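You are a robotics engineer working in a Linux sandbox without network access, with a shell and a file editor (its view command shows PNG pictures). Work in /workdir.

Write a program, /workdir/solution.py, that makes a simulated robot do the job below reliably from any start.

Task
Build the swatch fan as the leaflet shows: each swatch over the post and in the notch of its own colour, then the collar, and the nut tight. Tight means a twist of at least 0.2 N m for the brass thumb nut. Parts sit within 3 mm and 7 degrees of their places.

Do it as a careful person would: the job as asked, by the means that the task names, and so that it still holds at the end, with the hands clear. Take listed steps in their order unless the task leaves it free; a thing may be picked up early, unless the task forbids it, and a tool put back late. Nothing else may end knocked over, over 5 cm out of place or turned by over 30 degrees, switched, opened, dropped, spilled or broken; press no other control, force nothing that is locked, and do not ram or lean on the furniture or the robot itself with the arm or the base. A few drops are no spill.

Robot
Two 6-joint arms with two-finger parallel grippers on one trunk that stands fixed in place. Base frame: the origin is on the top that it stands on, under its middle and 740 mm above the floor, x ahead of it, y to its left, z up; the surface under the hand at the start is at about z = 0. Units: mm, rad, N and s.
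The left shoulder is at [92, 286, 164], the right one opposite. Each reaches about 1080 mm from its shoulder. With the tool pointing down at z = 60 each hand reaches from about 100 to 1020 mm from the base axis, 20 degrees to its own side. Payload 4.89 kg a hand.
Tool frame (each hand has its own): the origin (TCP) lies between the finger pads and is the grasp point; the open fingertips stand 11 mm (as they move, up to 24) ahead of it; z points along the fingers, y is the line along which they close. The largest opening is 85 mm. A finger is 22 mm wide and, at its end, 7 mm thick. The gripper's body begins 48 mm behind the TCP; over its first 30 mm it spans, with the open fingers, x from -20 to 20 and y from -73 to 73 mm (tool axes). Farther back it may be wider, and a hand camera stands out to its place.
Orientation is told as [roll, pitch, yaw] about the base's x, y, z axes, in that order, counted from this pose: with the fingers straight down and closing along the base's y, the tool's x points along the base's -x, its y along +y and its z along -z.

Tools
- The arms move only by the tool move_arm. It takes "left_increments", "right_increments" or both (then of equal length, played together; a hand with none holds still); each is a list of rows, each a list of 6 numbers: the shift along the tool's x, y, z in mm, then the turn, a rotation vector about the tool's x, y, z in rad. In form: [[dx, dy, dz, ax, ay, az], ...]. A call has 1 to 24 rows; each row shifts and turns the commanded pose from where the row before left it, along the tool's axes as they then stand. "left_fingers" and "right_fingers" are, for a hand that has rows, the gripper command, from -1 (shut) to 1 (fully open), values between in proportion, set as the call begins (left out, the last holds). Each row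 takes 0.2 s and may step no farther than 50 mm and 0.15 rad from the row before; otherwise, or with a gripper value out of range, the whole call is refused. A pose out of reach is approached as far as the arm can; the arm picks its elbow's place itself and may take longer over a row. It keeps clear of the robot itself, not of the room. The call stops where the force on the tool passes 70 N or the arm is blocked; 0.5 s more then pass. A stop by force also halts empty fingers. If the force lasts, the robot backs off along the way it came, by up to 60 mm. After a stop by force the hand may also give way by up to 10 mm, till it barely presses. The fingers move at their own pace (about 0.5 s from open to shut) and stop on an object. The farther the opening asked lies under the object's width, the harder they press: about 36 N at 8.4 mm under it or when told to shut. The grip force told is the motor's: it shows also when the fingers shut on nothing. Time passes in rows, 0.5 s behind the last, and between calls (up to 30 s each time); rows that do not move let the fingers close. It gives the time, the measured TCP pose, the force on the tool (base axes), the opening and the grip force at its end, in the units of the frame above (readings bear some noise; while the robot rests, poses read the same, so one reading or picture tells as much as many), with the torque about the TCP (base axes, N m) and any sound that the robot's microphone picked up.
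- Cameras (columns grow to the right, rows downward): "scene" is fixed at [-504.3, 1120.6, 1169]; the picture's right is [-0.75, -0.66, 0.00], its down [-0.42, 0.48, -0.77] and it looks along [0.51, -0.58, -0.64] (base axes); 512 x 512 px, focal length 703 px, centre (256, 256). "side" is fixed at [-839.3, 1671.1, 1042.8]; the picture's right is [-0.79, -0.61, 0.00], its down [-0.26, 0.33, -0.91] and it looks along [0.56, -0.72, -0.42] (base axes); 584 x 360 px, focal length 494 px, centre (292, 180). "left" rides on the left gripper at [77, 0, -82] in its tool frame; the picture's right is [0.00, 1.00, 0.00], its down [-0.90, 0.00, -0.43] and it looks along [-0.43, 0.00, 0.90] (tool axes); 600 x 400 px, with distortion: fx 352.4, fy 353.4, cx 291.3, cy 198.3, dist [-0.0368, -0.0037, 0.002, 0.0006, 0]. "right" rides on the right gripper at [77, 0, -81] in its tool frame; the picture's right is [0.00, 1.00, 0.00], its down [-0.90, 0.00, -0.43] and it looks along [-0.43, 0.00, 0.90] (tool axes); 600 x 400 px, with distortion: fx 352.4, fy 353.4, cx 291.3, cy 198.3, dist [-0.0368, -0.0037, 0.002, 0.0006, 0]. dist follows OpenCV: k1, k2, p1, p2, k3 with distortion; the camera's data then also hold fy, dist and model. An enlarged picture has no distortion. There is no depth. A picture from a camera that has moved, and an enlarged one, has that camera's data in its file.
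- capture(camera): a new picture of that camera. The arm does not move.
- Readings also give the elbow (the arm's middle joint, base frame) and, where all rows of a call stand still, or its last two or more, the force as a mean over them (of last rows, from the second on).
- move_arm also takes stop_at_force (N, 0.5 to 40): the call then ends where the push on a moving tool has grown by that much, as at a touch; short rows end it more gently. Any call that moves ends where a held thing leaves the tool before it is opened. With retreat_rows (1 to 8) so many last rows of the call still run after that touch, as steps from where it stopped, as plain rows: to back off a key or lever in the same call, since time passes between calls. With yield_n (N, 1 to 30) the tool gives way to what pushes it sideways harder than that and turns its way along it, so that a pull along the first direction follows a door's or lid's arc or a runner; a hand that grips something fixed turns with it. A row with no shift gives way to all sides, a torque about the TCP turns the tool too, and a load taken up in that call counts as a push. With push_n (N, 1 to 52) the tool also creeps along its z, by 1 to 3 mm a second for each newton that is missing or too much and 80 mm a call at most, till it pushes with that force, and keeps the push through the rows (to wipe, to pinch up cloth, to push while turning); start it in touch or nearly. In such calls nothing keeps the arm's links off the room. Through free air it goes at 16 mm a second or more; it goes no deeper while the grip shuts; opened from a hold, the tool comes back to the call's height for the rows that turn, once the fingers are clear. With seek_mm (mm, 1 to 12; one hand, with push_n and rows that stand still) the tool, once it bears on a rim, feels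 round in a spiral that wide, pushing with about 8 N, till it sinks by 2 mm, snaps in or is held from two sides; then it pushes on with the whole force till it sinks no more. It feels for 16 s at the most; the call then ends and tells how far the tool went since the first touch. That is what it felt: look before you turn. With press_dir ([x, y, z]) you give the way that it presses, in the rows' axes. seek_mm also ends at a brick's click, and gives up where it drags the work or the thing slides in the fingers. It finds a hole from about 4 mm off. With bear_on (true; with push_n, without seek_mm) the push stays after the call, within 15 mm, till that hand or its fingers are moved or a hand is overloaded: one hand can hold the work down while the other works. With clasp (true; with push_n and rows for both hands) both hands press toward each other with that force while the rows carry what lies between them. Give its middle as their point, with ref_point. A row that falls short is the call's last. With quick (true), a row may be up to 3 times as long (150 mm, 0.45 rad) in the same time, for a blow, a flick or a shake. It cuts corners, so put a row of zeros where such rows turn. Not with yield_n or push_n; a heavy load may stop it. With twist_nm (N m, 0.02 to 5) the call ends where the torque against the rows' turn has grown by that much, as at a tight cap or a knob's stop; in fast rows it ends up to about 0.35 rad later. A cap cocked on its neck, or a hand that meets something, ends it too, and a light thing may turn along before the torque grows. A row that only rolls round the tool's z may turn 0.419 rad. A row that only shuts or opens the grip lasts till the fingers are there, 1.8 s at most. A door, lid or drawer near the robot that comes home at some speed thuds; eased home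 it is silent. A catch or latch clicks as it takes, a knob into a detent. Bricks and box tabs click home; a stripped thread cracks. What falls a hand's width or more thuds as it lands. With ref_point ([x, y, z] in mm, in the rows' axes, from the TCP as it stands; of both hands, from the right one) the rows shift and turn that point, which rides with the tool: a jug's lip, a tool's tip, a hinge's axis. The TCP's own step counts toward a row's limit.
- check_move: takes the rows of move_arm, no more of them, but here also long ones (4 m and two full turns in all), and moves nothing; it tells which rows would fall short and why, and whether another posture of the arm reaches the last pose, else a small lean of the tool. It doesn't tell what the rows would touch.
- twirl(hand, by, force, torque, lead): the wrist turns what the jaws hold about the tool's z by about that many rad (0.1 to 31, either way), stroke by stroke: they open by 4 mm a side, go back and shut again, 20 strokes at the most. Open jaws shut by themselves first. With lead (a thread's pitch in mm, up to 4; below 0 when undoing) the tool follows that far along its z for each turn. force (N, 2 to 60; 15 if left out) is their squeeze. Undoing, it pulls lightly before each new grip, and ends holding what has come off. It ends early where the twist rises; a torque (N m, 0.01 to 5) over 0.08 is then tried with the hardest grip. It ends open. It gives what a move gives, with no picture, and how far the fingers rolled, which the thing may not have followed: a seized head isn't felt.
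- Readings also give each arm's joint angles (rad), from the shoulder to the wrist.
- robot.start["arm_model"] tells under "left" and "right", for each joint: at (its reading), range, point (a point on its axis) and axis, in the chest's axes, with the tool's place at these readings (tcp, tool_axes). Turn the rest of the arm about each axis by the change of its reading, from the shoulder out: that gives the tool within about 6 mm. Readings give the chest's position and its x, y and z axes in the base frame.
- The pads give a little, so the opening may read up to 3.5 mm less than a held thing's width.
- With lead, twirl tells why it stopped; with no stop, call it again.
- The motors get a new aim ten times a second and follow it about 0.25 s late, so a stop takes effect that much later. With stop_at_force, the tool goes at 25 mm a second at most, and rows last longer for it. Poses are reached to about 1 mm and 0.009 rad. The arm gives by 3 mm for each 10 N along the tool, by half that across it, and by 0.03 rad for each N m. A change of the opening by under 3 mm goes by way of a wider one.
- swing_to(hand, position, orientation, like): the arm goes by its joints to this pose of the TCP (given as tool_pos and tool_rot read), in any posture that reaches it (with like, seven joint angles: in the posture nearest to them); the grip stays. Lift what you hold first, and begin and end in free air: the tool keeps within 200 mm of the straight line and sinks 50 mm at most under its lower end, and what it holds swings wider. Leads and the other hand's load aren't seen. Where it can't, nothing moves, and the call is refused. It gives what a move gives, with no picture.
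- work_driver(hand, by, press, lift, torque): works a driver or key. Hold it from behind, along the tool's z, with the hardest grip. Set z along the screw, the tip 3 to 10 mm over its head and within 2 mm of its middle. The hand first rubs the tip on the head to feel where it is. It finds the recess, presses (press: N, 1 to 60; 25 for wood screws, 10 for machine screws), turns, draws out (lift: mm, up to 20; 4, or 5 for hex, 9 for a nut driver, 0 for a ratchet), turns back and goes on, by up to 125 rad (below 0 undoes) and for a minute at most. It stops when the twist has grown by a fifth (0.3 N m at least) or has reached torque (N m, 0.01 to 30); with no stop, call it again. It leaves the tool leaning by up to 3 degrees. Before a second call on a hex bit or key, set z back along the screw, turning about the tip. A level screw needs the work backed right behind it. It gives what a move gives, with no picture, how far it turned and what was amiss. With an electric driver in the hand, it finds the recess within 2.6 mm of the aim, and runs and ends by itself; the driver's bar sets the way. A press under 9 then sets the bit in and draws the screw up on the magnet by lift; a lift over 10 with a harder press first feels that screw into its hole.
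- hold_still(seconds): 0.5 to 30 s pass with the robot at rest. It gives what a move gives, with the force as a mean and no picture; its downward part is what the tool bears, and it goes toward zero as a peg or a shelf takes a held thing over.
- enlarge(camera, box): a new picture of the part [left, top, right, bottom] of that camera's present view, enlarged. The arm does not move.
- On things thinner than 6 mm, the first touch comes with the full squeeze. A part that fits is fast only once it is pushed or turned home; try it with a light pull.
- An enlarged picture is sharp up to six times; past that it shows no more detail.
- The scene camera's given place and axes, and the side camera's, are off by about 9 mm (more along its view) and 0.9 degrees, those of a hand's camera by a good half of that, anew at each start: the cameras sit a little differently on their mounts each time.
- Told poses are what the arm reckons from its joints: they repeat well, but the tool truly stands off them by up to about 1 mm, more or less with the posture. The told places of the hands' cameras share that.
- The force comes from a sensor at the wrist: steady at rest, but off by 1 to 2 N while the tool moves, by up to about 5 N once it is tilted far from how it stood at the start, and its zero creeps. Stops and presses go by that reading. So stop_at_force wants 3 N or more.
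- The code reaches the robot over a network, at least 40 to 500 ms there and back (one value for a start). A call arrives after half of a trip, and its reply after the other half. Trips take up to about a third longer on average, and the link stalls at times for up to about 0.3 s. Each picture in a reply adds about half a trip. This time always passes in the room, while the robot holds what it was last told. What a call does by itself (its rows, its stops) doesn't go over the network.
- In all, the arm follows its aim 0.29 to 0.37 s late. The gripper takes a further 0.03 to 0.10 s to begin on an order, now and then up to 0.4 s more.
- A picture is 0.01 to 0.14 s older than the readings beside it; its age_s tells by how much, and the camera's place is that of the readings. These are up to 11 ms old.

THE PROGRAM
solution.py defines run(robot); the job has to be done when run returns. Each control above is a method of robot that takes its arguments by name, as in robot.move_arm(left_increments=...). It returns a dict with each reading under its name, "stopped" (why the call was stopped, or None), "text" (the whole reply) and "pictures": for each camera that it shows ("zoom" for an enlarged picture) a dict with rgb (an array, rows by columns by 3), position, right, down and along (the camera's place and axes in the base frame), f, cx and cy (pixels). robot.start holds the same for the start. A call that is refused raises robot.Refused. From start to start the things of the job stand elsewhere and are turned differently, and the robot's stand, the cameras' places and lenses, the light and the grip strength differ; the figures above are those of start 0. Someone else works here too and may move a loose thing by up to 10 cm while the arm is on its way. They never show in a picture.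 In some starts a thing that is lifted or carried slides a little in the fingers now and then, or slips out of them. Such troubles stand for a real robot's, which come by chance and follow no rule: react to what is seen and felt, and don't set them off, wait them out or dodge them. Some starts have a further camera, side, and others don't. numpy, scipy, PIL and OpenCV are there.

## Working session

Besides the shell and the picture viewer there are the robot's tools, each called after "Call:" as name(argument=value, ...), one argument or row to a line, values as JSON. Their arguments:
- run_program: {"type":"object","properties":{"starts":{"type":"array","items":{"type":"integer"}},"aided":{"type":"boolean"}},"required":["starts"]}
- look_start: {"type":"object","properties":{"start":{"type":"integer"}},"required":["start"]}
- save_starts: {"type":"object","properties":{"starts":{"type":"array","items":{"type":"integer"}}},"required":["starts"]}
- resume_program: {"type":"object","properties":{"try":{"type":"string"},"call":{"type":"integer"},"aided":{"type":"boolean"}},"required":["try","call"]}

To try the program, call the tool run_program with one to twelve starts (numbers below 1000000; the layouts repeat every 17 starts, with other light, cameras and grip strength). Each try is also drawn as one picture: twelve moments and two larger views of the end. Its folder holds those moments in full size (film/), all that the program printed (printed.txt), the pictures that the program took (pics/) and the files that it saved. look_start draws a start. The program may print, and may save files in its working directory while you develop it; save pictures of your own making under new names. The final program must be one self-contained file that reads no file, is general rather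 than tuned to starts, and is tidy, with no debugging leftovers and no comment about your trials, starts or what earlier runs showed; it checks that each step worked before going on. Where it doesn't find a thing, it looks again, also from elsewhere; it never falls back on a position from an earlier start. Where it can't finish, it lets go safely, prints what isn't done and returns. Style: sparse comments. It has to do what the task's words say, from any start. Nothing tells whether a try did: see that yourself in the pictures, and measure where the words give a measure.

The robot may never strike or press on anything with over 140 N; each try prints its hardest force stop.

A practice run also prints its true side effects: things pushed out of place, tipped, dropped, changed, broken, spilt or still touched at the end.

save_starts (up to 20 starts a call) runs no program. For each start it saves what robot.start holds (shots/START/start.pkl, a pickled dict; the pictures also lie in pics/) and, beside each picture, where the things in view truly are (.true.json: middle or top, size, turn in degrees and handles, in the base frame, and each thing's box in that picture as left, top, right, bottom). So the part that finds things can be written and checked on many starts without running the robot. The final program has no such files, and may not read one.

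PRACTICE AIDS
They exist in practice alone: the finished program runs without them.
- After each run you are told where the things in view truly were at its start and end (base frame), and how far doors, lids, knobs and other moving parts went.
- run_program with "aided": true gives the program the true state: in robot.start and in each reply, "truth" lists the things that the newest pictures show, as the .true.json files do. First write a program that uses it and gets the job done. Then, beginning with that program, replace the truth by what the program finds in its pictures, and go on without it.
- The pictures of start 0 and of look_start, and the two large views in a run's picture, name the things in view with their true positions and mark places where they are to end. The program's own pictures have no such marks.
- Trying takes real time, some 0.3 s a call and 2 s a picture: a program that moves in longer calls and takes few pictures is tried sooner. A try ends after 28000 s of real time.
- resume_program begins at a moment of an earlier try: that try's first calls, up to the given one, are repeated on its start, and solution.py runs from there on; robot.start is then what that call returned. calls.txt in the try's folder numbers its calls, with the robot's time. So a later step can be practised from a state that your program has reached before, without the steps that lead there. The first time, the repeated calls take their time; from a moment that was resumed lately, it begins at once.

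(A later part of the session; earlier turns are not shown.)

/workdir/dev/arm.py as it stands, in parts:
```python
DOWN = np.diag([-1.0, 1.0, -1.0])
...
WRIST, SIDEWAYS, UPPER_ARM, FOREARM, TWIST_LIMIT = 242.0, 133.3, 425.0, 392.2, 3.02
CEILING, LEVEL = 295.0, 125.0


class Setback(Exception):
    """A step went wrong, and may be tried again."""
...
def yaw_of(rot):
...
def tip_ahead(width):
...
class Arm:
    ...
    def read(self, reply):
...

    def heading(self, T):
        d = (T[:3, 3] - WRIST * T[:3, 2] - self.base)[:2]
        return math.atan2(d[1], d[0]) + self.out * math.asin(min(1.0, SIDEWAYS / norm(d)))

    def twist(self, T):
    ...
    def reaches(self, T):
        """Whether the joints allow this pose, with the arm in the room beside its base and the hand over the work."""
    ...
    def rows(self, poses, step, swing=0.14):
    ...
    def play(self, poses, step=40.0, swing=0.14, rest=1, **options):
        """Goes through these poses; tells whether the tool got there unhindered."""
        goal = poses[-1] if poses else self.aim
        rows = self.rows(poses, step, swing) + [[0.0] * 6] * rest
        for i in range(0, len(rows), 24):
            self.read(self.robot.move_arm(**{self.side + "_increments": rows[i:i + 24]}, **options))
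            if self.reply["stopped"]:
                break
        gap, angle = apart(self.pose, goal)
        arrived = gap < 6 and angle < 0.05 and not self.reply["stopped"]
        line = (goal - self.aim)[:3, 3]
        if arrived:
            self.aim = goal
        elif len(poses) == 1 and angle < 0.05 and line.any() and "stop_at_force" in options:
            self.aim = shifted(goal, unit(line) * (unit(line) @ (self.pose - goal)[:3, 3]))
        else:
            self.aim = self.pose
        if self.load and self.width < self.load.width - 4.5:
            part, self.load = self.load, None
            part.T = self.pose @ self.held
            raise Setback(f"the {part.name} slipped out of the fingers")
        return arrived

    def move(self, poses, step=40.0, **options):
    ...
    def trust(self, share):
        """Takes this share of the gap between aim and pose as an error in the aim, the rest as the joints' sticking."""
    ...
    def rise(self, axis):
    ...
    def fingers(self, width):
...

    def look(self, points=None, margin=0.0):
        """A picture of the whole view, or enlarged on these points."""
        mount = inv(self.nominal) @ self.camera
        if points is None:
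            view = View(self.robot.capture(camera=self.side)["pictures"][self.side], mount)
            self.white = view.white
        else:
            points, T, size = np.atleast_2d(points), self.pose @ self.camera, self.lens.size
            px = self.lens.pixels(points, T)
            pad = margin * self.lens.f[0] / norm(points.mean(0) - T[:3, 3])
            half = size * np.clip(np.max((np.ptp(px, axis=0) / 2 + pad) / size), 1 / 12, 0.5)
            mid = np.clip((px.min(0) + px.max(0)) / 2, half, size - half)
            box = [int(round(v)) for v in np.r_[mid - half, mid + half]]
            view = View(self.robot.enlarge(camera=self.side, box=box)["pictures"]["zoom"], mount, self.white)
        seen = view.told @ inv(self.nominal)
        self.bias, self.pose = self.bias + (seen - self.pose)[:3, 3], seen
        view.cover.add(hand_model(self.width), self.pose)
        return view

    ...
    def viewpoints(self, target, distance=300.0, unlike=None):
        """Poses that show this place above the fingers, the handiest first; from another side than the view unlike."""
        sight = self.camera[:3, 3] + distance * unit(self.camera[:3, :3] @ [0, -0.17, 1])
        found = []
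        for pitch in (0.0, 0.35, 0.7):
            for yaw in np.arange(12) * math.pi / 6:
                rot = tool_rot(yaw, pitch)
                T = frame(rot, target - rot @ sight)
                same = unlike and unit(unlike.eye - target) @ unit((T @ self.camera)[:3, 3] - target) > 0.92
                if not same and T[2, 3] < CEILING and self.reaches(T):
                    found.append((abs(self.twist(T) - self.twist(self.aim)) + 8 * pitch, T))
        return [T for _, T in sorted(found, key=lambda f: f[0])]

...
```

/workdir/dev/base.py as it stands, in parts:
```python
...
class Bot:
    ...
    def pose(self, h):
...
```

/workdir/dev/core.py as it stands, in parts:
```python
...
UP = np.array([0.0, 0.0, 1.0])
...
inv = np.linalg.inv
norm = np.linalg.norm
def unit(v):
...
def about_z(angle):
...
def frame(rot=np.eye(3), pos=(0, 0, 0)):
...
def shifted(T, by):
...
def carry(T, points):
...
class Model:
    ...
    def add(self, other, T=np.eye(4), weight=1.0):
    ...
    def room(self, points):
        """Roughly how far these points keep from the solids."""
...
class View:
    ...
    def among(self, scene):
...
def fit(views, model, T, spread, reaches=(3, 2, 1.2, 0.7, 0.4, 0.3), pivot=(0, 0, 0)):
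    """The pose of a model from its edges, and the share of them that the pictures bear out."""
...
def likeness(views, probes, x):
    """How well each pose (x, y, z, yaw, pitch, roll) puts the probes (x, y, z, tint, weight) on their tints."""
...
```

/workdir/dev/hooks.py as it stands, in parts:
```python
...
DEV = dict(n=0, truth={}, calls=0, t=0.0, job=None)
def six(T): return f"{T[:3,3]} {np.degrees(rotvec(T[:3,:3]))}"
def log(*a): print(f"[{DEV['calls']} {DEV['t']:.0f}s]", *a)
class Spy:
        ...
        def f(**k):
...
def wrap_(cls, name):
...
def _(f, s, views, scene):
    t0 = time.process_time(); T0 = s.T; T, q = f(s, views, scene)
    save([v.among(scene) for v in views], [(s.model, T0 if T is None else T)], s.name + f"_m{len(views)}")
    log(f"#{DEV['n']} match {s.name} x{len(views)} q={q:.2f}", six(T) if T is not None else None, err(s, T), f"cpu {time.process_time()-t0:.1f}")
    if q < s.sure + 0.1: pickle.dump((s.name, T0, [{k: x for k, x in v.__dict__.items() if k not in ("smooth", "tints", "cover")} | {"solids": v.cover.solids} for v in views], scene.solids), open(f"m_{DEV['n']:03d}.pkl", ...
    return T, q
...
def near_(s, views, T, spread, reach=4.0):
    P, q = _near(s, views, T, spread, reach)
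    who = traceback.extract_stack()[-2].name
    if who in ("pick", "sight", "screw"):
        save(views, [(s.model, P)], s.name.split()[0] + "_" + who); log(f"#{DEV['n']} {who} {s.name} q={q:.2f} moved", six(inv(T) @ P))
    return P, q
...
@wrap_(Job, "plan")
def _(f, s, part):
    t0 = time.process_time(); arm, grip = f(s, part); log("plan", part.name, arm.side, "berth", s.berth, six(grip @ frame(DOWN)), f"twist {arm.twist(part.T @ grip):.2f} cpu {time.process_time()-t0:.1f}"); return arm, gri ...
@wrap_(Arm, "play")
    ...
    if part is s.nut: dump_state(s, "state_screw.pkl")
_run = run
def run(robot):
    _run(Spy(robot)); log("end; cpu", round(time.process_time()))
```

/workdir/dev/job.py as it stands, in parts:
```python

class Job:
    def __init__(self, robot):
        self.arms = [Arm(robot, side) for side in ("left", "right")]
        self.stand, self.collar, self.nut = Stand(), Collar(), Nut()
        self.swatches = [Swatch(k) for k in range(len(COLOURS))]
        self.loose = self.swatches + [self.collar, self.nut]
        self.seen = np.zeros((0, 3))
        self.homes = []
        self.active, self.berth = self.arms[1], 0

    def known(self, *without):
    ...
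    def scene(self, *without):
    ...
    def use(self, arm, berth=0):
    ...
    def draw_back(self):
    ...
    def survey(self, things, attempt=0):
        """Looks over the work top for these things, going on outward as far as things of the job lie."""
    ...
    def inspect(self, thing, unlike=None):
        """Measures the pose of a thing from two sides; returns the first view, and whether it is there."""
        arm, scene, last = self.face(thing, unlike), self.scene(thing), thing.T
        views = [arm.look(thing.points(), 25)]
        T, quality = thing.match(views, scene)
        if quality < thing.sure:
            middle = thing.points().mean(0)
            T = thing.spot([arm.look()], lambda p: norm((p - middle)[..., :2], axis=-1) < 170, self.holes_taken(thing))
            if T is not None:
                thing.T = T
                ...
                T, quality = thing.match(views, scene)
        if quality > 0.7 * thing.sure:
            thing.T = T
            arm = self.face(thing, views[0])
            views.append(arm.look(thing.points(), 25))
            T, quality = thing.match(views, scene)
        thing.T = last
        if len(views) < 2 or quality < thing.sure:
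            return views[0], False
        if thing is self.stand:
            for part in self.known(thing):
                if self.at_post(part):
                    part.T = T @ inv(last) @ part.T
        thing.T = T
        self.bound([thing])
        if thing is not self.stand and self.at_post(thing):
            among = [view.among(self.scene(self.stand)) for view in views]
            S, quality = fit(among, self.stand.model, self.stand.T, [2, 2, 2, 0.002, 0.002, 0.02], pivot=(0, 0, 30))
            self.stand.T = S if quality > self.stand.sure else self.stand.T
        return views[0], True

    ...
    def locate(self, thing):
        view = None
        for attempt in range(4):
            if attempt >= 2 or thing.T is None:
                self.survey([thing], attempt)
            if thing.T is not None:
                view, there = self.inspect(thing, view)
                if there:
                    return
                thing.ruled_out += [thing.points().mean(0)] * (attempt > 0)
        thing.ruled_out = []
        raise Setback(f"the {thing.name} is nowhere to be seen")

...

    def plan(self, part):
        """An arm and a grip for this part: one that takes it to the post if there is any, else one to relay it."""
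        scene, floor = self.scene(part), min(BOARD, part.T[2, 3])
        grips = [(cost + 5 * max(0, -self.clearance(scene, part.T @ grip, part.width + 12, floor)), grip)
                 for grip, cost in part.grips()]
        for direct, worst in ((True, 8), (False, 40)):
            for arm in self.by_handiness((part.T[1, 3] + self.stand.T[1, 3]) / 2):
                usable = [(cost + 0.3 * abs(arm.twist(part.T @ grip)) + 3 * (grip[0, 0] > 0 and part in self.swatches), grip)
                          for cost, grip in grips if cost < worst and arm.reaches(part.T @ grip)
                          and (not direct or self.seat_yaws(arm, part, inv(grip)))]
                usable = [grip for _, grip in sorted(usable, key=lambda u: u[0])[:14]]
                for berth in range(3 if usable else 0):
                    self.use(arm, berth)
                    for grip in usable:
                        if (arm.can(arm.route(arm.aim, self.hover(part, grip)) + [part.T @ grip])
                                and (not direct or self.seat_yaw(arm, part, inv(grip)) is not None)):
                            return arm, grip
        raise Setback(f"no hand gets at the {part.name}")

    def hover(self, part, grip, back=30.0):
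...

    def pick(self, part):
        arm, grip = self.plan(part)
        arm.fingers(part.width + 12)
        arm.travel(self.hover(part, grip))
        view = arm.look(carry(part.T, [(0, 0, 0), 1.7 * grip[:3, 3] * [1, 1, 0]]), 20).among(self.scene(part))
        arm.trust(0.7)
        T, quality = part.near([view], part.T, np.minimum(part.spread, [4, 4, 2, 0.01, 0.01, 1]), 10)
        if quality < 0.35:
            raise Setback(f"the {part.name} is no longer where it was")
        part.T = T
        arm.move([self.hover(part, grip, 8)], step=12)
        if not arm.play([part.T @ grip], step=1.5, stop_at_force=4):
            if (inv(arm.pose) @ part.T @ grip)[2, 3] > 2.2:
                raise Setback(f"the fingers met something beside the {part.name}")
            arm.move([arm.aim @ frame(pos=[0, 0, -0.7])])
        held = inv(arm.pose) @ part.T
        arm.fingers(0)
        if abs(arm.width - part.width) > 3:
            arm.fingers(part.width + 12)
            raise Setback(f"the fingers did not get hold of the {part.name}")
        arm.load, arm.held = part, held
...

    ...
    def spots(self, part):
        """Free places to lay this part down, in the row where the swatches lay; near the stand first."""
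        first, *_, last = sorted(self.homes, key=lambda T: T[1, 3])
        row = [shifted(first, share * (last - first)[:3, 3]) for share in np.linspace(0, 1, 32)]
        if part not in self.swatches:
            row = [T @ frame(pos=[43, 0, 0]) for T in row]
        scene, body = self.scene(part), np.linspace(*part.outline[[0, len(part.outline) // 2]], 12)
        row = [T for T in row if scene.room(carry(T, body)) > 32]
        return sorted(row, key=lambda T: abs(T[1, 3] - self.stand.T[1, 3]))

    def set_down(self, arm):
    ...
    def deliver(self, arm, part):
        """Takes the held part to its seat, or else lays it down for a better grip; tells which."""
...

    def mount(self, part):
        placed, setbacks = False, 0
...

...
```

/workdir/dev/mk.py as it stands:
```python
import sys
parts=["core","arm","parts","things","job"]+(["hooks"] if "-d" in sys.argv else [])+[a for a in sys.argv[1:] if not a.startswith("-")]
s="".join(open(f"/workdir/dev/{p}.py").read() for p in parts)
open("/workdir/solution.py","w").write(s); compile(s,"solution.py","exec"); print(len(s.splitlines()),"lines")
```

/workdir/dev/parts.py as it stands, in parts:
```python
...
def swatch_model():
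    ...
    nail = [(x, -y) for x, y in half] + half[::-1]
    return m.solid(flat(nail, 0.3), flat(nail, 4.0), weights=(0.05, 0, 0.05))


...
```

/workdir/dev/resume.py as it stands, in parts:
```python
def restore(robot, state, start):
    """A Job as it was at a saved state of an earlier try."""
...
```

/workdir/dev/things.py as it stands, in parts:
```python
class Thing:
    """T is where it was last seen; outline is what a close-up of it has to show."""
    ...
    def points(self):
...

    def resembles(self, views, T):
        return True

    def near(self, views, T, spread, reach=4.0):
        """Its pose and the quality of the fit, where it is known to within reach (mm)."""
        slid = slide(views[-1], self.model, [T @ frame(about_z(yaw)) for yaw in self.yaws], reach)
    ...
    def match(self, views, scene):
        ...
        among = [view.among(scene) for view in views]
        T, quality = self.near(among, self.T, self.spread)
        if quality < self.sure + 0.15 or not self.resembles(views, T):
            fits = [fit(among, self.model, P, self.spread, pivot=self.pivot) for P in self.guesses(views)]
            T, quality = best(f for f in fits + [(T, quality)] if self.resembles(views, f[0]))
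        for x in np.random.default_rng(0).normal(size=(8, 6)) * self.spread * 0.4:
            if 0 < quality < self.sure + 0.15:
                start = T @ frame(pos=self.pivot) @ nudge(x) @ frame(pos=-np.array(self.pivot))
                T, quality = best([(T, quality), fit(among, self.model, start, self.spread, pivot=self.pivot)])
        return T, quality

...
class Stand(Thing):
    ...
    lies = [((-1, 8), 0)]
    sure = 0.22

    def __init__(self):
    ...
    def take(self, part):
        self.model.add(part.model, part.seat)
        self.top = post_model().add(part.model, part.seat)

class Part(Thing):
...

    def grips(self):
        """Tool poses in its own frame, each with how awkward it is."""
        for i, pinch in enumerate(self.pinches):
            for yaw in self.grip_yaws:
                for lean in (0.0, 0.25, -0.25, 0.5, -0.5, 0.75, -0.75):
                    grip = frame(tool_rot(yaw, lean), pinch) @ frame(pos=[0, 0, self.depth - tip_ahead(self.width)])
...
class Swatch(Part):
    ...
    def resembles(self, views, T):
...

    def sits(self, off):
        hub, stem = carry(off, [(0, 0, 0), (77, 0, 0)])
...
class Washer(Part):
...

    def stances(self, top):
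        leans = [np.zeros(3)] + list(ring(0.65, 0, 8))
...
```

Call:
resume_program(
  try="025_start12",
  call=337,
  aided=true,
)

```text
start 12: the program ran to its end; ended at 827 s after 13 calls; force stops 0; side effects: fan purple is still touched; picture: runs/026_start12/film.png
truly, at the start (base frame, mm): swatch stand middle [297.0, 10.0, 40.0], turned 30.0 degrees; red swatch middle [337.0, -214.0, 18.0], turned -88.0 degrees; orange swatch middle [322.0, 226.0, 18.0], turned -88.0 degrees; yellow swatch middle [341.0, -334.0, 18.0], turned -88.0 degrees; green swatch middle [320.0, 286.0, 18.0], turned -88.0 degrees; blue swatch middle [339.0, -274.0, 18.0], turned -88.0 degrees; purple swatch middle [324.0, 166.0, 18.0], turned -88.0 degrees; steel collar middle [154.0, 181.0, 10.0], turned 140.0 degrees; brass thumb nut middle [393.0, -173.0, 13.0], turned -13.0 degrees; swatch fan leaflet middle [593.0, -76.0, 133.0], turned -91.0 degrees; grey work board middle [299.0, -25.0, 8.0], turned -88.0 degrees
truly, at the end (base frame, mm): swatch stand middle [296.0, 8.0, 40.0], turned 29.0 degrees; red swatch middle [254.0, -11.0, 27.0], turned 78.0 degrees; orange swatch middle [263.0, 8.0, 32.0], turned 58.0 degrees; yellow swatch middle [276.0, 24.0, 37.0], turned 39.0 degrees; green swatch middle [294.0, 34.0, 42.0], turned 18.0 degrees; blue swatch middle [315.0, 37.0, 47.0], turned -2.0 degrees; purple swatch middle [337.0, 33.0, 52.0], turned -22.0 degrees; steel collar middle [314.0, -24.0, 58.0], turned 137.0 degrees; brass thumb nut middle [314.0, -24.0, 68.0], turned -34.0 degrees; grey work board middle [299.0, -25.0, 8.0], turned -88.0 degrees; swatch fan leaflet middle [593.0, -76.0, 133.0], turned -91.0 degrees; folded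 purple t-shirt middle [222.0, 758.0, 29.0], turned -89.0 degrees; folded purple t-shirt middle [229.0, 761.0, 9.0], turned -91.0 degrees
   truth [('swatch stand', [296.0, 8.0, 40.0], 29.0), ('brass thumb nut', [314.0, -24.0, 68.0], -32.0)]
open 812.0 [314.2, -23.7, 88.1] [0.003, 0.009, 0.621] F [0.0, -0.8, 0.9] M [0.08, 0.01, -0.01] 39.6 None
shut 813.5 [314.2, -23.7, 88.2] [0.003, 0.009, 0.621] F [-0.2, -1.3, 1.1] M [0.08, -0.01, -0.01] 24.1 None
push 815.2 [314.3, -23.6, 87.9] [0.003, 0.009, 0.621] F [-4.1, -4.8, 19.6] M [-0.04, 0.14, 0.01] 24.1 None
t: 815.2
left_tool_pos: [473.4, 493.7, 251.4]
left_tool_rot: [0.0, -0.001, 0.501]
left_force: [0.0, 1.0, -0.3]
left_mean force: [-0.08, 1.11, -0.34]
left_moment: [-0.15, -0.02, -0.03]
left_width: 85.3
left_gripper_force: 0.0
left_joint angles: [-0.501, -0.201, 0.0, 1.997, 1.798, 1.571, 0.0]
left_elbow: [-11.0, 373.0, 581.1]
right_tool_pos: [314.3, -23.6, 87.9]
right_tool_rot: [0.003, 0.009, 0.621]
right_force: [-4.1, -4.8, 19.6]
right_mean force: [-3.35, -4.25, 16.81]
right_still pressing with: 20
right_moment: [-0.04, 0.14, 0.01]
right_width: 24.1
right_gripper_force: 24.8
right_joint angles: [0.71, 0.131, 0.0, 2.149, 2.271, 1.567, 0.087]
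right_elbow: [97.1, -379.0, 584.9]
right joints allow a turn about the tool's z of: [2.967, -3.142]
chest position: [0.0, 0.1, 164.0]
chest axes: [[1.0, 0.0, 0.0002], [0.0, 1.0, 0.0], [-0.0002, 0.0, 1.0]]
turn0 817.0 [314.5, -23.3, 87.0] [0.002, 0.007, 0.611] F [-4.7, -4.8, 19.6] M [-0.04, 0.02, 0.08] 24.1 None
turn1 818.7 [314.8, -23.4, 86.4] [0.004, 0.009, 0.593] F [-1.3, -4.5, 19.2] M [-0.08, 0.02, 0.17] 24.1 None
turn2 820.4 [314.8, -23.3, 85.9] [0.002, 0.005, 0.579] F [-1.9, -4.9, 20.2] M [-0.06, -0.03, 0.19] 24.5 None
turn3 822.1 [314.7, -23.1, 85.6] [0.002, 0.0, 0.567] F [-1.1, -1.1, 19.6] M [0.01, 0.06, 0.21] 24.5 None
turn4 823.8 [314.6, -23.2, 81.5] [0.007, 0.004, 0.557] F [-0.5, 0.3, 15.1] M [-0.04, -0.08, 0.21] 24.5 None
turn5 825.5 [314.8, -23.2, 76.5] [0.009, 0.003, 0.534] F [-0.6, -0.3, 14.6] M [0.09, 0.01, 0.07] 24.1 None
   truth [('swatch stand', [296.0, 8.0, 40.0], 29.0), ('brass thumb nut', [314.0, -24.0, 68.0], -34.0)]
[338 827s]    not arrived right  
open 827.1 [314.2, -22.8, 73.0] [0.009, 0.001, 0.527] F [-0.7, 1.5, 8.9] M [0.22, 0.04, 0.01] 38.9 None
   truth [('swatch stand', [296.0, 8.0, 40.0], 29.0), ('brass thumb nut', [314.0, -24.0, 68.0], -34.0)]
```

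```bash
cd /workdir
cat > dev/x_nut.py <<'E'


def run(robot):
    robot, job = restore(robot, "/workdir/runs/024_start12/state_screw.pkl", 12)
    arm, nut, stand = job.active, job.nut, job.stand
    arm.aim = arm.pose
    nut.T = frame(about_z(yaw_of(arm.pose[:3,:3]@DOWN)), [314.2,-23.6,62.5])
    grip = frame(DOWN,[0,0,3+tip_ahead(25)])
    def measure():
        arm.move([job.hover(nut, grip)], step=10)
        w = arm.look(); v = arm.look(nut.points(), 10); arm.trust(.7)
        nut.T, q = nut.near([v], nut.T, [3,3,2,1e-3,1e-3,.3])
        stand.T, q2 = stand.near([w.among(job.scene(stand))], stand.T, [3,3,1,1e-3,1e-3,.05])
        print("  nut", six(nut.T), round(q,2), "stand", six(stand.T), round(q2,2), "REL", np.degrees(yaw_of(nut.T[:3,:3])-yaw_of(stand.T[:3,:3]))%30,
              [(t["yaw"]) for t in DEV["truth"].values() if "nut" in t["name"] or "stand" in t["name"]])
    def show(tag):
        r=arm.reply; print(tag, r["right_tool_pos"], r["right_tool_rot"][2], "F", r["right_force"], "M", r["right_moment"], r["right_width"], r["stopped"] or "")
    for push in (0, 6, 9):
        measure()
        arm.move([nut.T@grip], step=8, rest=3); arm.fingers(0); show("shut")
        opt = dict(push_n=push, bear_on=True) if push else {}
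        for i in range(9):
            arm.read(robot.move_arm(right_increments=[[0,0,0,0,0,0.006]]*3+[[0]*6]*2, **opt)); show(f"p{push} turn{i}")
            if abs(arm.reply["right_moment"][2])>0.5: break
        arm.aim = arm.pose
        arm.fingers(37); arm.aim = arm.pose
    measure()
E
python3 dev/mk.py -d resume x_nut
```

```text
1365 lines
```

Call:
resume_program(
  try="025_start12",
  call=337,
  aided=true,
)

```text
start 12: the program ran to its end; ended at 883 s after 48 calls; force stops 0; side effects: none; picture: runs/027_start12/film.png
truly, at the start (base frame, mm): swatch stand middle [297.0, 10.0, 40.0], turned 30.0 degrees; red swatch middle [337.0, -214.0, 18.0], turned -88.0 degrees; orange swatch middle [322.0, 226.0, 18.0], turned -88.0 degrees; yellow swatch middle [341.0, -334.0, 18.0], turned -88.0 degrees; green swatch middle [320.0, 286.0, 18.0], turned -88.0 degrees; blue swatch middle [339.0, -274.0, 18.0], turned -88.0 degrees; purple swatch middle [324.0, 166.0, 18.0], turned -88.0 degrees; steel collar middle [154.0, 181.0, 10.0], turned 140.0 degrees; brass thumb nut middle [393.0, -173.0, 13.0], turned -13.0 degrees; swatch fan leaflet middle [593.0, -76.0, 133.0], turned -91.0 degrees; grey work board middle [299.0, -25.0, 8.0], turned -88.0 degrees
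truly, at the end (base frame, mm): swatch stand middle [296.0, 8.0, 40.0], turned 29.0 degrees; red swatch middle [254.0, -12.0, 27.0], turned 78.0 degrees; orange swatch middle [262.0, 8.0, 32.0], turned 58.0 degrees; yellow swatch middle [276.0, 24.0, 37.0], turned 39.0 degrees; green swatch middle [294.0, 34.0, 42.0], turned 18.0 degrees; blue swatch middle [315.0, 37.0, 47.0], turned -2.0 degrees; purple swatch middle [337.0, 32.0, 52.0], turned -22.0 degrees; steel collar middle [313.0, -25.0, 58.0], turned 137.0 degrees; brass thumb nut middle [314.0, -24.0, 68.0], turned -32.0 degrees; grey work board middle [299.0, -25.0, 8.0], turned -88.0 degrees; swatch fan leaflet middle [593.0, -76.0, 133.0], turned -91.0 degrees; folded purple t-shirt middle [222.0, 758.0, 29.0], turned -89.0 degrees; folded purple t-shirt middle [229.0, 761.0, 9.0], turned -91.0 degrees
F [-0.6, 0.1, 1.2] M [-0.09, -0.04, 0.04] 24.5 
p0 turn5 [313.8, -23.9, 89.5] 0.651 F [0.4, 0.2, 0.4] M [-0.04, 0.05, 0.11] 24.1 
p0 turn6 [313.8, -23.9, 89.4] 0.636 F [-0.3, -0.8, 0.5] M [0.04, -0.02, 0.19] 24.1 
p0 turn7 [313.8, -23.9, 89.4] 0.621 F [-0.4, -1.5, 0.6] M [0.15, -0.02, 0.2] 24.1 
p0 turn8 [313.8, -23.9, 89.4] 0.604 F [0.0, -0.6, 0.9] M [-0.08, -0.05, 0.22] 24.1 
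  nut [312.62 -23.68  62.52] [-0.   -0.   43.16] 0.69 stand [312.22 -23.78   7.18] [ -0.16  -0.53 117.96] 0.24 REL 15.190759976736018 [29.0, -32.0]
shut [313.5, -24.3, 88.9] 0.751 F [0.3, -0.1, 1.0] M [0.02, 0.15, -0.07] 25.2 
p6 turn0 [313.6, -24.2, 88.9] 0.741 F [-0.7, -0.6, 5.3] M [-0.11, -0.01, -0.02] 24.8 
p6 turn1 [313.7, -24.3, 88.8] 0.717 F [-1.3, -1.7, 8.3] M [-0.05, -0.01, -0.06] 24.8 
p6 turn2 [313.7, -24.2, 88.8] 0.705 F [-1.4, -0.8, 6.4] M [-0.03, -0.1, -0.09] 24.8 
p6 turn3 [313.9, -24.2, 88.6] 0.682 F [-1.5, -0.8, 5.0] M [-0.13, -0.09, -0.07] 24.5 
p6 turn4 [314.0, -24.1, 88.6] 0.665 F [-0.2, -1.4, 4.9] M [0.03, -0.02, 0.01] 24.5 
p6 turn5 [314.0, -24.0, 88.5] 0.653 F [2.1, -0.5, 4.8] M [-0.05, -0.06, 0.08] 24.1 
p6 turn6 [313.9, -24.1, 88.4] 0.635 F [2.5, 2.0, 4.4] M [0.03, -0.14, 0.08] 24.1 
p6 turn7 [313.9, -24.0, 88.4] 0.623 F [-1.8, -1.8, 8.2] M [-0.04, -0.1, 0.16] 24.1 
p6 turn8 [313.9, -24.0, 88.3] 0.606 F [-1.4, -2.4, 5.6] M [0.06, -0.11, 0.21] 24.1 
  nut [312.55 -23.91  62.64] [-0.   -0.   43.03] 0.72 stand [312.37 -24.01   7.46] [ -0.16  -0.53 118.  ] 0.25 REL 15.032188990845668 [29.0, -32.0]
shut [313.4, -24.4, 89.0] 0.752 F [-0.7, 0.1, 0.2] M [0.01, 0.03, -0.02] 25.2 
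p9 turn0 [313.5, -24.3, 88.8] 0.735 F [-1.5, -1.6, 8.0] M [-0.03, 0.02, -0.05] 24.8 
p9 turn1 [313.6, -24.2, 88.6] 0.715 F [-2.8, -2.1, 9.7] M [-0.05, -0.04, -0.07] 24.8 
p9 turn2 [313.6, -23.7, 88.2] 0.7 F [-2.0, -1.3, 8.2] M [-0.04, -0.03, -0.08] 24.8 
p9 turn3 [313.6, -23.7, 88.1] 0.679 F [1.3, -1.3, 8.0] M [0.03, -0.03, -0.08] 24.5 
p9 turn4 [313.7, -23.7, 88.0] 0.667 F [0.6, -1.9, 10.6] M [0.02, -0.02, -0.03] 24.5 
p9 turn5 [313.6, -23.7, 87.9] 0.653 F [-1.0, -1.3, 8.4] M [0.01, 0.03, 0.02] 24.1 
p9 turn6 [313.6, -23.7, 87.8] 0.635 F [2.7, -1.4, 6.0] M [0.04, 0.01, 0.12] 24.1 
p9 turn7 [314.1, -23.9, 87.8] 0.614 F [-2.1, -2.0, 11.1] M [-0.07, -0.07, 0.21] 24.1 
p9 turn8 [314.0, -23.9, 87.7] 0.6 F [0.7, 1.9, 10.0] M [-0.11, -0.06, 0.21] 24.1 
  nut [312.74 -23.77  62.6 ] [-0.   -0.   43.03] 0.68 stand [312.54 -23.99   7.7 ] [ -0.16  -0.53 118.06] 0.25 REL 14.96811136442443 [29.0, -32.0]
```

```bash
cd /workdir && head -8 runs/027_start12/printed.txt | cut -c1-200
python3 - <<'E'
p="/workdir/dev/x_nut.py"; s=open(p).read()
s=s.replace("for push in (0, 6, 9):","for push in (0, 7):").replace("for i in range(9):","for i in range(24):").replace("[[0,0,0,0,0,0.006]]*3","[[0,0,0,0,0,0.008]]*3")
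s=s.replace('''print(tag, r["right_tool_pos"], r["right_tool_rot"][2], "F", r["right_force"], "M", r["right_moment"], r["right_width"], r["stopped"] or "")''','''print(tag, r["right_tool_pos"][2], r["right_tool_rot"][2], r["right_moment"][2], r["right_width"], r["right_gripper_force"], r["stopped"] or "", end=" | ")''')
s=s.replace('f"p{push} turn{i}"','""').replace('print("  nut"','print("\\n  nut"')
open(p,"w").write(s)
E
python3 dev/mk.py -d resume x_nut
```

```text
  nut [312.78 -23.58  62.49] [-0.   -0.   43.28] 0.71 stand [312.66 -23.71   7.2 ] [ -0.16  -0.54 118.1 ] 0.22 REL 15.184226986511561 [29.0, -32.0]
shut [313.8, -23.8, 89.5] 0.751 F [-0.4, -0.8, 0.4] M [0.04, 0.01, -0.02] 24.8 
p0 turn0 [313.8, -23.9, 89.5] 0.74 F [-0.1, 0.4, 0.3] M [0.0, 0.09, -0.07] 24.8 
p0 turn1 [313.8, -23.9, 89.5] 0.716 F [-0.6, -0.5, 0.6] M [0.1, -0.02, -0.05] 24.8 
p0 turn2 [313.8, -23.9, 89.5] 0.703 F [-0.2, -0.2, 0.2] M [-0.07, -0.09, -0.06] 24.5 
p0 turn3 [313.7, -23.9, 89.4] 0.686 F [-1.0, 0.3, 0.5] M [-0.07, -0.08, -0.07] 24.5 
p0 turn4 [313.8, -23.9, 89.5] 0.667 F [-0.6, 0.1, 1.2] M [-0.09, -0.04, 0.04] 24.5 
p0 turn5 [313.8, -23.9, 89.5] 0.651 F [0.4, 0.2, 0.4] M [-0.04, 0.05, 0.11] 24.1 
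1365 lines
```

Call:
resume_program(
  try="025_start12",
  call=337,
  aided=true,
)

```text
start 12: the program ran to its end; ended at 911 s after 63 calls; force stops 0; side effects: none; picture: runs/028_start12/film.png
truly, at the start (base frame, mm): swatch stand middle [297.0, 10.0, 40.0], turned 30.0 degrees; red swatch middle [337.0, -214.0, 18.0], turned -88.0 degrees; orange swatch middle [322.0, 226.0, 18.0], turned -88.0 degrees; yellow swatch middle [341.0, -334.0, 18.0], turned -88.0 degrees; green swatch middle [320.0, 286.0, 18.0], turned -88.0 degrees; blue swatch middle [339.0, -274.0, 18.0], turned -88.0 degrees; purple swatch middle [324.0, 166.0, 18.0], turned -88.0 degrees; steel collar middle [154.0, 181.0, 10.0], turned 140.0 degrees; brass thumb nut middle [393.0, -173.0, 13.0], turned -13.0 degrees; swatch fan leaflet middle [593.0, -76.0, 133.0], turned -91.0 degrees; grey work board middle [299.0, -25.0, 8.0], turned -88.0 degrees
truly, at the end (base frame, mm): swatch stand middle [296.0, 8.0, 40.0], turned 28.0 degrees; red swatch middle [253.0, -11.0, 27.0], turned 77.0 degrees; orange swatch middle [262.0, 9.0, 32.0], turned 57.0 degrees; yellow swatch middle [276.0, 24.0, 37.0], turned 38.0 degrees; green swatch middle [294.0, 34.0, 42.0], turned 17.0 degrees; blue swatch middle [316.0, 36.0, 47.0], turned -3.0 degrees; purple swatch middle [337.0, 32.0, 52.0], turned -23.0 degrees; steel collar middle [313.0, -25.0, 58.0], turned 136.0 degrees; brass thumb nut middle [313.0, -24.0, 68.0], turned -41.0 degrees; grey work board middle [299.0, -25.0, 8.0], turned -88.0 degrees; swatch fan leaflet middle [593.0, -76.0, 133.0], turned -91.0 degrees; folded purple t-shirt middle [222.0, 758.0, 29.0], turned -89.0 degrees;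 folded purple t-shirt middle [229.0, 761.0, 9.0], turned -91.0 degrees

  nut [312.78 -23.58  62.49] [-0.   -0.   43.28] 0.71 stand [312.56 -23.72   7.19] [ -0.16  -0.54 118.1 ] 0.22 REL 15.185084261748884 [29.0, -32.0]
shut 89.1 0.756 -0.08 25.2 24.9  |  89.1 0.729 -0.03 24.8 24.6  |  89.1 0.701 -0.12 24.5 25.1  |  89.1 0.682 -0.09 24.5 24.3  |  89.1 0.658 0.05 24.1 24.5  |  89.1 0.642 0.1 24.1 24.7  |  89.1 0.618 0.2 24.1 24.8  |  89.1 0.592 0.2 24.1 25.2  |  89.1 0.572 0.26 24.5 25.2  |  89.1 0.548 0.3 24.5 25.1  |  89.0 0.524 0.25 24.5 25.0  |  89.0 0.501 0.33 24.8 24.7  |  89.0 0.475 0.28 24.8 24.8  |  89.0 0.452 0.23 24.8 24.9  |  89.0 0.428 0.29 25.2 24.7  |  89.0 0.404 0.23 25.2 25.5  |  88.9 0.377 0.16 25.2 24.7  |  88.9 0.351 0.26 25.2 24.6  |  88.9 0.33 0.26 25.6 25.0  |  88.9 0.302 0.23 25.6 25.4  |  88.9 0.279 0.21 25.6 25.5  |  88.9 0.258 0.18 25.6 24.5  |  88.9 0.234 0.13 25.6 24.9  |  88.9 0.21 0.15 25.9 24.5  |  88.8 0.184 0.15 25.9 24.7  | 
  nut [312.35 -24.03  62.68] [-0.   -0.   37.18] 0.69 stand [312.23 -24.18   7.51] [ -0.16  -0.53 117.52] 0.24 REL 9.661680198981543 [28.0, -38.0]
shut 89.3 0.647 -0.05 25.2 24.9  |  89.1 0.632 -0.03 24.8 25.4  |  89.0 0.602 -0.08 24.8 24.9  |  88.9 0.583 -0.08 24.5 25.3  |  88.8 0.557 -0.01 24.5 25.5  |  88.7 0.537 0.08 24.1 24.6  |  88.6 0.517 0.15 24.1 24.7  |  88.5 0.492 0.28 24.1 24.8  |  88.5 0.473 0.31 24.5 24.7  |  88.2 0.445 0.26 24.5 23.7  |  88.1 0.424 0.31 24.5 24.7  |  88.0 0.399 0.28 24.8 24.5  |  87.8 0.372 0.21 24.8 24.8  |  87.7 0.349 0.21 25.2 24.7  |  87.9 0.323 0.23 25.2 24.4  |  87.8 0.299 0.22 25.2 24.6  |  87.6 0.274 0.17 25.2 25.1  |  87.5 0.253 0.17 25.6 24.7  |  86.8 0.225 0.17 25.6 25.0  |  86.4 0.204 0.16 25.6 24.9  |  86.1 0.178 0.14 25.6 25.5  |  85.9 0.157 0.15 25.6 25.0  |  85.8 0.133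 0.16 25.6 24.6  |  85.6 0.101 0.17 25.9 24.6  |  85.5 0.079 0.14 25.9 25.9  | 
  nut [312.17 -23.94  62.66] [-0.   -0.   33.49] 0.68 stand [311.93 -24.07   7.58] [ -0.16  -0.53 117.01] 0.24 REL 6.481364461415481 [28.0, -41.0]
```

```bash
cd /workdir
python3 - <<'E'
p="/workdir/dev/arm.py"; s=open(p).read()
s=s.replace('''    def heading(self, T):''','''    def call(self, control, **arguments):
        try:
            return getattr(self.robot, control)(**arguments)
        except self.robot.Refused as refusal:
            raise Setback(f"{control} was refused: {refusal}") from refusal

    def heading(self, T):''')
s=s.replace('self.read(self.robot.move_arm(**{self.side + "_increments": rows[i:i + 24]}, **options))','self.read(self.call("move_arm", **{self.side + "_increments": rows[i:i + 24]}, **options))')
s=s.replace('self.robot.capture(camera=self.side)','self.call("capture", camera=self.side)').replace('self.robot.enlarge(camera=self.side, box=box)','self.call("enlarge", camera=self.side, box=box)')
s=s.replace('''                same = unlike and unit(unlike.eye - target) @ unit((T @ self.camera)[:3, 3] - target) > 0.92
                if not same and T[2, 3] < CEILING and self.reaches(T):
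                    found.append((abs(self.twist(T) - self.twist(self.aim)) + 8 * pitch, T))
''','''                alike = unit(unlike.eye - target) @ unit((T @ self.camera)[:3, 3] - target) if unlike else 0.0
                if alike < 0.92 and T[2, 3] < CEILING and self.reaches(T):
                    found.append((abs(self.twist(T) - self.twist(self.aim)) + 8 * pitch + 60 * max(0, alike - 0.8), T))
''')
s=s.replace('''    def look(self, points=None''','''    def twirl(self, by, torque):
        """Screws on by up to this angle; tells whether the twist rose."""
        self.read(self.call("twirl", hand=self.side, by=by, lead=PITCH, torque=torque))
        self.aim = self.pose
        return bool(self.reply["stopped"])

    def torque(self):
        return -np.dot(self.reply[self.side + "_moment"], self.pose[:3, 2])

    def wrench(self, torque, push):
        """Turns what lies between the fingers bit by bit, up to this twist; returns the most that it bore."""
        idle = []
        for _ in range(4):
            self.play([])
            idle.append(self.torque())
        self.fingers(0)
        felt = [0.0, 0.0, 0.0]
        while len(felt) < 36 and np.mean(felt[-3:]) < torque:
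            self.play([self.aim @ frame(about_z(0.025))], swing=0.01, rest=2, **(dict(push_n=push) if push else {}))
            felt.append(self.torque() - np.mean(idle))
        self.fingers(self.width + 12)
        self.aim = self.pose
        return np.convolve(felt, np.ones(3) / 3).max()

    def look(self, points=None''')
s=s.replace("CEILING, LEVEL = 295.0, 125.0\n","CEILING, LEVEL = 295.0, 125.0\nPITCH = 1.0\n")
open(p,"w").write(s)

p="/workdir/dev/parts.py"; s=open(p).read()
s=s.replace("weights=(0.05, 0, 0.05))","weights=(0.2, 0, 0.2))")
open(p,"w").write(s)

p="/workdir/dev/things.py"; s=open(p).read()
s=s.replace('''    def resembles(self, views, T):
        return True
''','''    def resembles(self, views, T):
        x = np.r_[T[:3, 3], Rotation.from_matrix(T[:3, :3]).as_euler("ZYX")]
        return likeness(views, self.probes, x[None])[0] > 0.25
''')
s=s.replace('''    def resembles(self, views, T):
        x = np.r_[T[:3, 3], Rotation.from_matrix(T[:3, :3]).as_euler("ZYX")]
        return likeness(views, self.probes, x[None])[0] > 0.25

    def sits''','''    def sits''')
s=s.replace('''    def stances(self, top):''','''    def resembles(self, views, T):
        return True

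    def stances(self, top):''')
s=s.replace('''        T, quality = self.near(among, self.T, self.spread)
''','''        spread = self.spread * ([1, 1, 1, 0.1, 0.1, 1] if len(views) == 1 and self not in () else 1)
        T, quality = self.near(among, self.T, spread)
''').replace(" and self not in ()","")
s=s.replace("fit(among, self.model, P, self.spread, pivot=self.pivot)","fit(among, self.model, P, spread, pivot=self.pivot)")
s=s.replace("fit(among, self.model, start, self.spread, pivot=self.pivot)","fit(among, self.model, start, spread, pivot=self.pivot)").replace("* self.spread * 0.4","* spread * 0.4")
s=s.replace('''        self.model.add(part.model, part.seat)
''','''        edges = self.model.edges
        edges[(norm(edges[:, :2], axis=1) < 11.5) & (edges[:, 2] < part.seat[2, 3] + 0.1), 13] *= 0.05
        self.model.add(part.model, part.seat, 0.5)
''')
s=s.replace("    sure = 0.22\n","    sure = 0.2\n")
s=s.replace('''    def grips(self):
        """Tool poses in its own frame, each with how awkward it is."""''','''    def grips(self, leans=(0.0, 0.25, -0.25, 0.5, -0.5, 0.75, -0.75)):
        """Tool poses in its own frame, each with how awkward it is."""''').replace("for lean in (0.0, 0.25, -0.25, 0.5, -0.5, 0.75, -0.75):","for lean in leans:")
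open(p,"w").write(s)

p="/workdir/dev/job.py"; s=open(p).read()
s=s.replace("    def plan(self, part):","    def plan(self, part, grips):").replace("for grip, cost in part.grips()]","for grip, cost in grips]")
s=s.replace('''    def pick(self, part):
        arm, grip = self.plan(part)
        arm.fingers(part.width + 12)''','''    def approach(self, part, grips):
        """Brings an open hand round this part, after a last look from just above it."""
        arm, grip = self.plan(part, grips)
        arm.fingers(part.width + 12)''')
s=s.replace('''            arm.move([arm.aim @ frame(pos=[0, 0, -0.7])])
        held =''','''            arm.move([arm.aim @ frame(pos=[0, 0, -0.7])])
        return arm

    def pick(self, part):
        arm = self.approach(part, part.grips())
        held =''')
s=s.replace('''        first, *_, last = sorted(self.homes, key=lambda T: T[1, 3])
        row = [shifted(first, share * (last - first)[:3, 3]) for share in np.linspace(0, 1, 32)]
        if part not in self.swatches:
            row = [T @ frame(pos=[43, 0, 0]) for T in row]
        scene, body = self.scene(part), np.linspace(*part.outline[[0, len(part.outline) // 2]], 12)
        row = [T for T in row if scene.room(carry(T, body)) > 32]
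        return sorted(row, key=lambda T: abs(T[1, 3] - self.stand.T[1, 3]))
''','''        middle = np.mean(self.homes, 0)[:, 3]
        row = [(d, T @ frame(pos=[0 if part in self.swatches else 43, d * np.sign((inv(T) @ middle)[1]), 0]))
               for T in self.homes for d in (0, 70, 120, 170)]
        scene, body = self.scene(part), np.linspace(*part.outline[[0, len(part.outline) // 2]], 12)
        row = [(2 * d + abs(T[1, 3] - self.stand.T[1, 3]), T) for d, T in row if scene.room(carry(T, body)) > 32]
        return [T for _, T in sorted(row, key=lambda r: r[0])]
''').replace("in the row where the swatches lay; near the stand first.","in the row where the swatches lay, the handiest first.")
s=s[:s.index("    def mount(self, part):")]+'''    def recover(self):
        self.active.rise(self.stand.T[:3, 2])
        self.locate(self.stand)

    def mount(self, part):
        placed, shaken, setbacks = False, False, 0
        for _ in range(16):
            try:
                if shaken:
                    self.recover()
                    shaken = False
                arm = next((arm for arm in self.arms if arm.load), None)
                if arm:
                    self.use(arm, self.berth)
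                    placed = self.deliver(arm, part) if setbacks < 3 else self.set_down(arm)
                    continue
                self.locate(part)
                if part.sits(inv(self.stand.T @ part.seat) @ part.T):
                    return
                if placed:
                    raise Setback(f"the {part.name} does not sit in its place")
                self.pick(part)
                setbacks = 0
            except Setback as setback:
                print(f"Trying again: {setback}.")
                placed, shaken, setbacks = False, True, setbacks + 1
        raise Setback(f"the {part.name} could not be put in its place")

    def at_nut(self):
        nut, stand = self.nut, self.stand.T
        nut.T = frame(stand[:3, :3] @ about_z(yaw_of(stand[:3, :3].T @ nut.T[:3, :3])), nut.T[:3, 3])
        return self.approach(nut, nut.grips([0.0]))

    def screw(self):
        """Runs the nut down the post till the twist rises, and then feels how much it bears."""
        for _ in range(6):
            arm = self.at_nut()
            held = inv(arm.pose) @ self.nut.T
            rose = arm.twirl(15, TIGHT + 0.1)
            self.nut.T = arm.pose @ held
            arm.rise(self.stand.T[:3, 2])
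            if rose:
                break
        borne = 0.0
        for push in (0, 6, 6):
            if rose and borne < TIGHT + 0.05:
                arm = self.at_nut()
                borne = max(borne, arm.wrench(TIGHT + 0.07, push))
                arm.rise(self.stand.T[:3, 2])
        return borne

    def tighten(self):
        for _ in range(4):
            self.mount(self.nut)
            try:
                borne = self.screw()
                self.locate(self.nut)
                gap = carry(inv(self.stand.T @ self.collar.seat), self.nut.T[:3, 3])[2] - self.collar.height
                if borne > TIGHT + 0.01 and gap < 2:
                    return borne
                raise Setback(f"the nut bears {borne:.2f} N m and stands {gap:.1f} mm over the collar")
            except Setback as setback:
                print(f"Trying again: {setback}.")
                self.recover()
        raise Setback("the nut could not be made tight")

    def review(self):
        views = self.locate(self.stand)
        for swatch in self.swatches:
            if not swatch.resembles(views, self.stand.T @ swatch.seat):
                raise Setback(f"the {swatch.name} is not seen in its notch")

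    def build(self):
        self.draw_back()
        self.survey([self.stand] + self.loose)
        self.locate(self.stand)
        self.homes = [part.T for part in self.swatches if part.T is not None]
        for part in self.swatches + [self.collar]:
            self.mount(part)
            self.loose.remove(part)
            self.stand.take(part)
        borne = self.tighten()
        self.loose.remove(self.nut)
        self.review()
        return borne

    def stand_down(self):
        for arm in sorted(self.arms, key=lambda arm: arm is not self.active):
            for step in (lambda: arm.rise(UP), lambda: arm.load and self.set_down(arm), arm.park):
                try:
                    step()
                except Setback as setback:
                    print(f"While clearing the hands: {setback}.")


def run(robot):
    job = Job(robot)
    try:
        print(f"The fan is built, and the nut bore {job.build():.2f} N m.")
    except Setback as setback:
        print(f"Not finished: {setback}. Not done: {', '.join(part.name for part in job.loose) or 'the last check'}.")
    finally:
        job.stand_down()
'''
s=s.replace('''"""Measures the pose of a thing from two sides; returns the first view, and whether it is there."""''','''"""Measures the pose of a thing from two sides; returns the views, and whether it is there."""''')
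s=s.replace("return views[0], False","return views, False").replace("return views[0], True","return views, True")
s=s.replace('''        view = None
        for attempt in range(4):''','''        views = [None]
        for attempt in range(4):''').replace('''                view, there = self.inspect(thing, view)
                if there:
                    return
''','''                views, there = self.inspect(thing, views[0])
                if there:
                    return views
''')
s=s.replace("\n\nclass Job:","\n\nTIGHT = 0.2\n\n\nclass Job:")
open(p,"w").write(s)

p="/workdir/dev/hooks.py"; s=open(p).read()
s=s.replace('''def _(f, s, part):
    t0 = time.process_time(); arm, grip = f(s, part);''','''def _(f, s, part, grips):
    t0 = time.process_time(); arm, grip = f(s, part, grips);''')
s=s.replace('("pick", "sight", "screw")','("approach", "sight")')
s=s.replace("if q < s.sure + 0.1: pickle.dump((s.name, T0,","if len(views) > 1 or q < s.sure + 0.1: pickle.dump((s.name, T0, T, q, dict(DEV['truth']), {t.name: t.T for t in DEV['job'].known()},")
s=s.replace("_run = run\n",'''@wrap_(Arm, "twirl")
def _(f, s, *a):
    r = f(s, *a); log("twirl", s.side, s.reply.get("fingers rolled"), s.reply.get("strokes"), s.reply["stopped"], f"twist {s.twist(s.pose):.2f}"); return r
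@wrap_(Arm, "wrench")
def _(f, s, *a):
    c = DEV["calls"]; r = f(s, *a); log("wrench", a, round(r, 3), "calls", DEV["calls"] - c); return r
@wrap_(Job, "pick")
def _(f, s, part):
    f(s, part); log("   holding", s.active.width, "grip N", s.active.reply[s.active.side + "_gripper_force"])
@wrap_(Job, "review")
def _(f, s):
    old = Thing.resembles
    def res(t, views, T):
        if t is not s.stand: log("review", t.name, likeness(views, t.probes, np.r_[T[:3, 3], Rotation.from_matrix(T[:3, :3]).as_euler("ZYX")][None]))
        return old(t, views, T)
    Thing.resembles = res; f(s)
_run = run
''')
s=s.replace('''    _run(Spy(robot)); log("end; cpu", round(time.process_time()))''','''    import builtins, io
    out, real = open("log.txt", "w"), builtins.print
    def quiet(*a, **k):
        real(*a, **k, file=out); out.flush()
        if not str(a[0]).startswith("["): real(f"[{DEV['calls']}]", *a, **k)
    globals()["print"] = quiet
    _run(Spy(robot)); log("end; cpu", round(time.process_time()))''')
open(p,"w").write(s)
E
python3 dev/mk.py -d; df -h /workdir | tail -1; du -sh runs
```

```text
1448 lines
/dev/vda        252G  2.3G   79G   3% /
808M	runs
```

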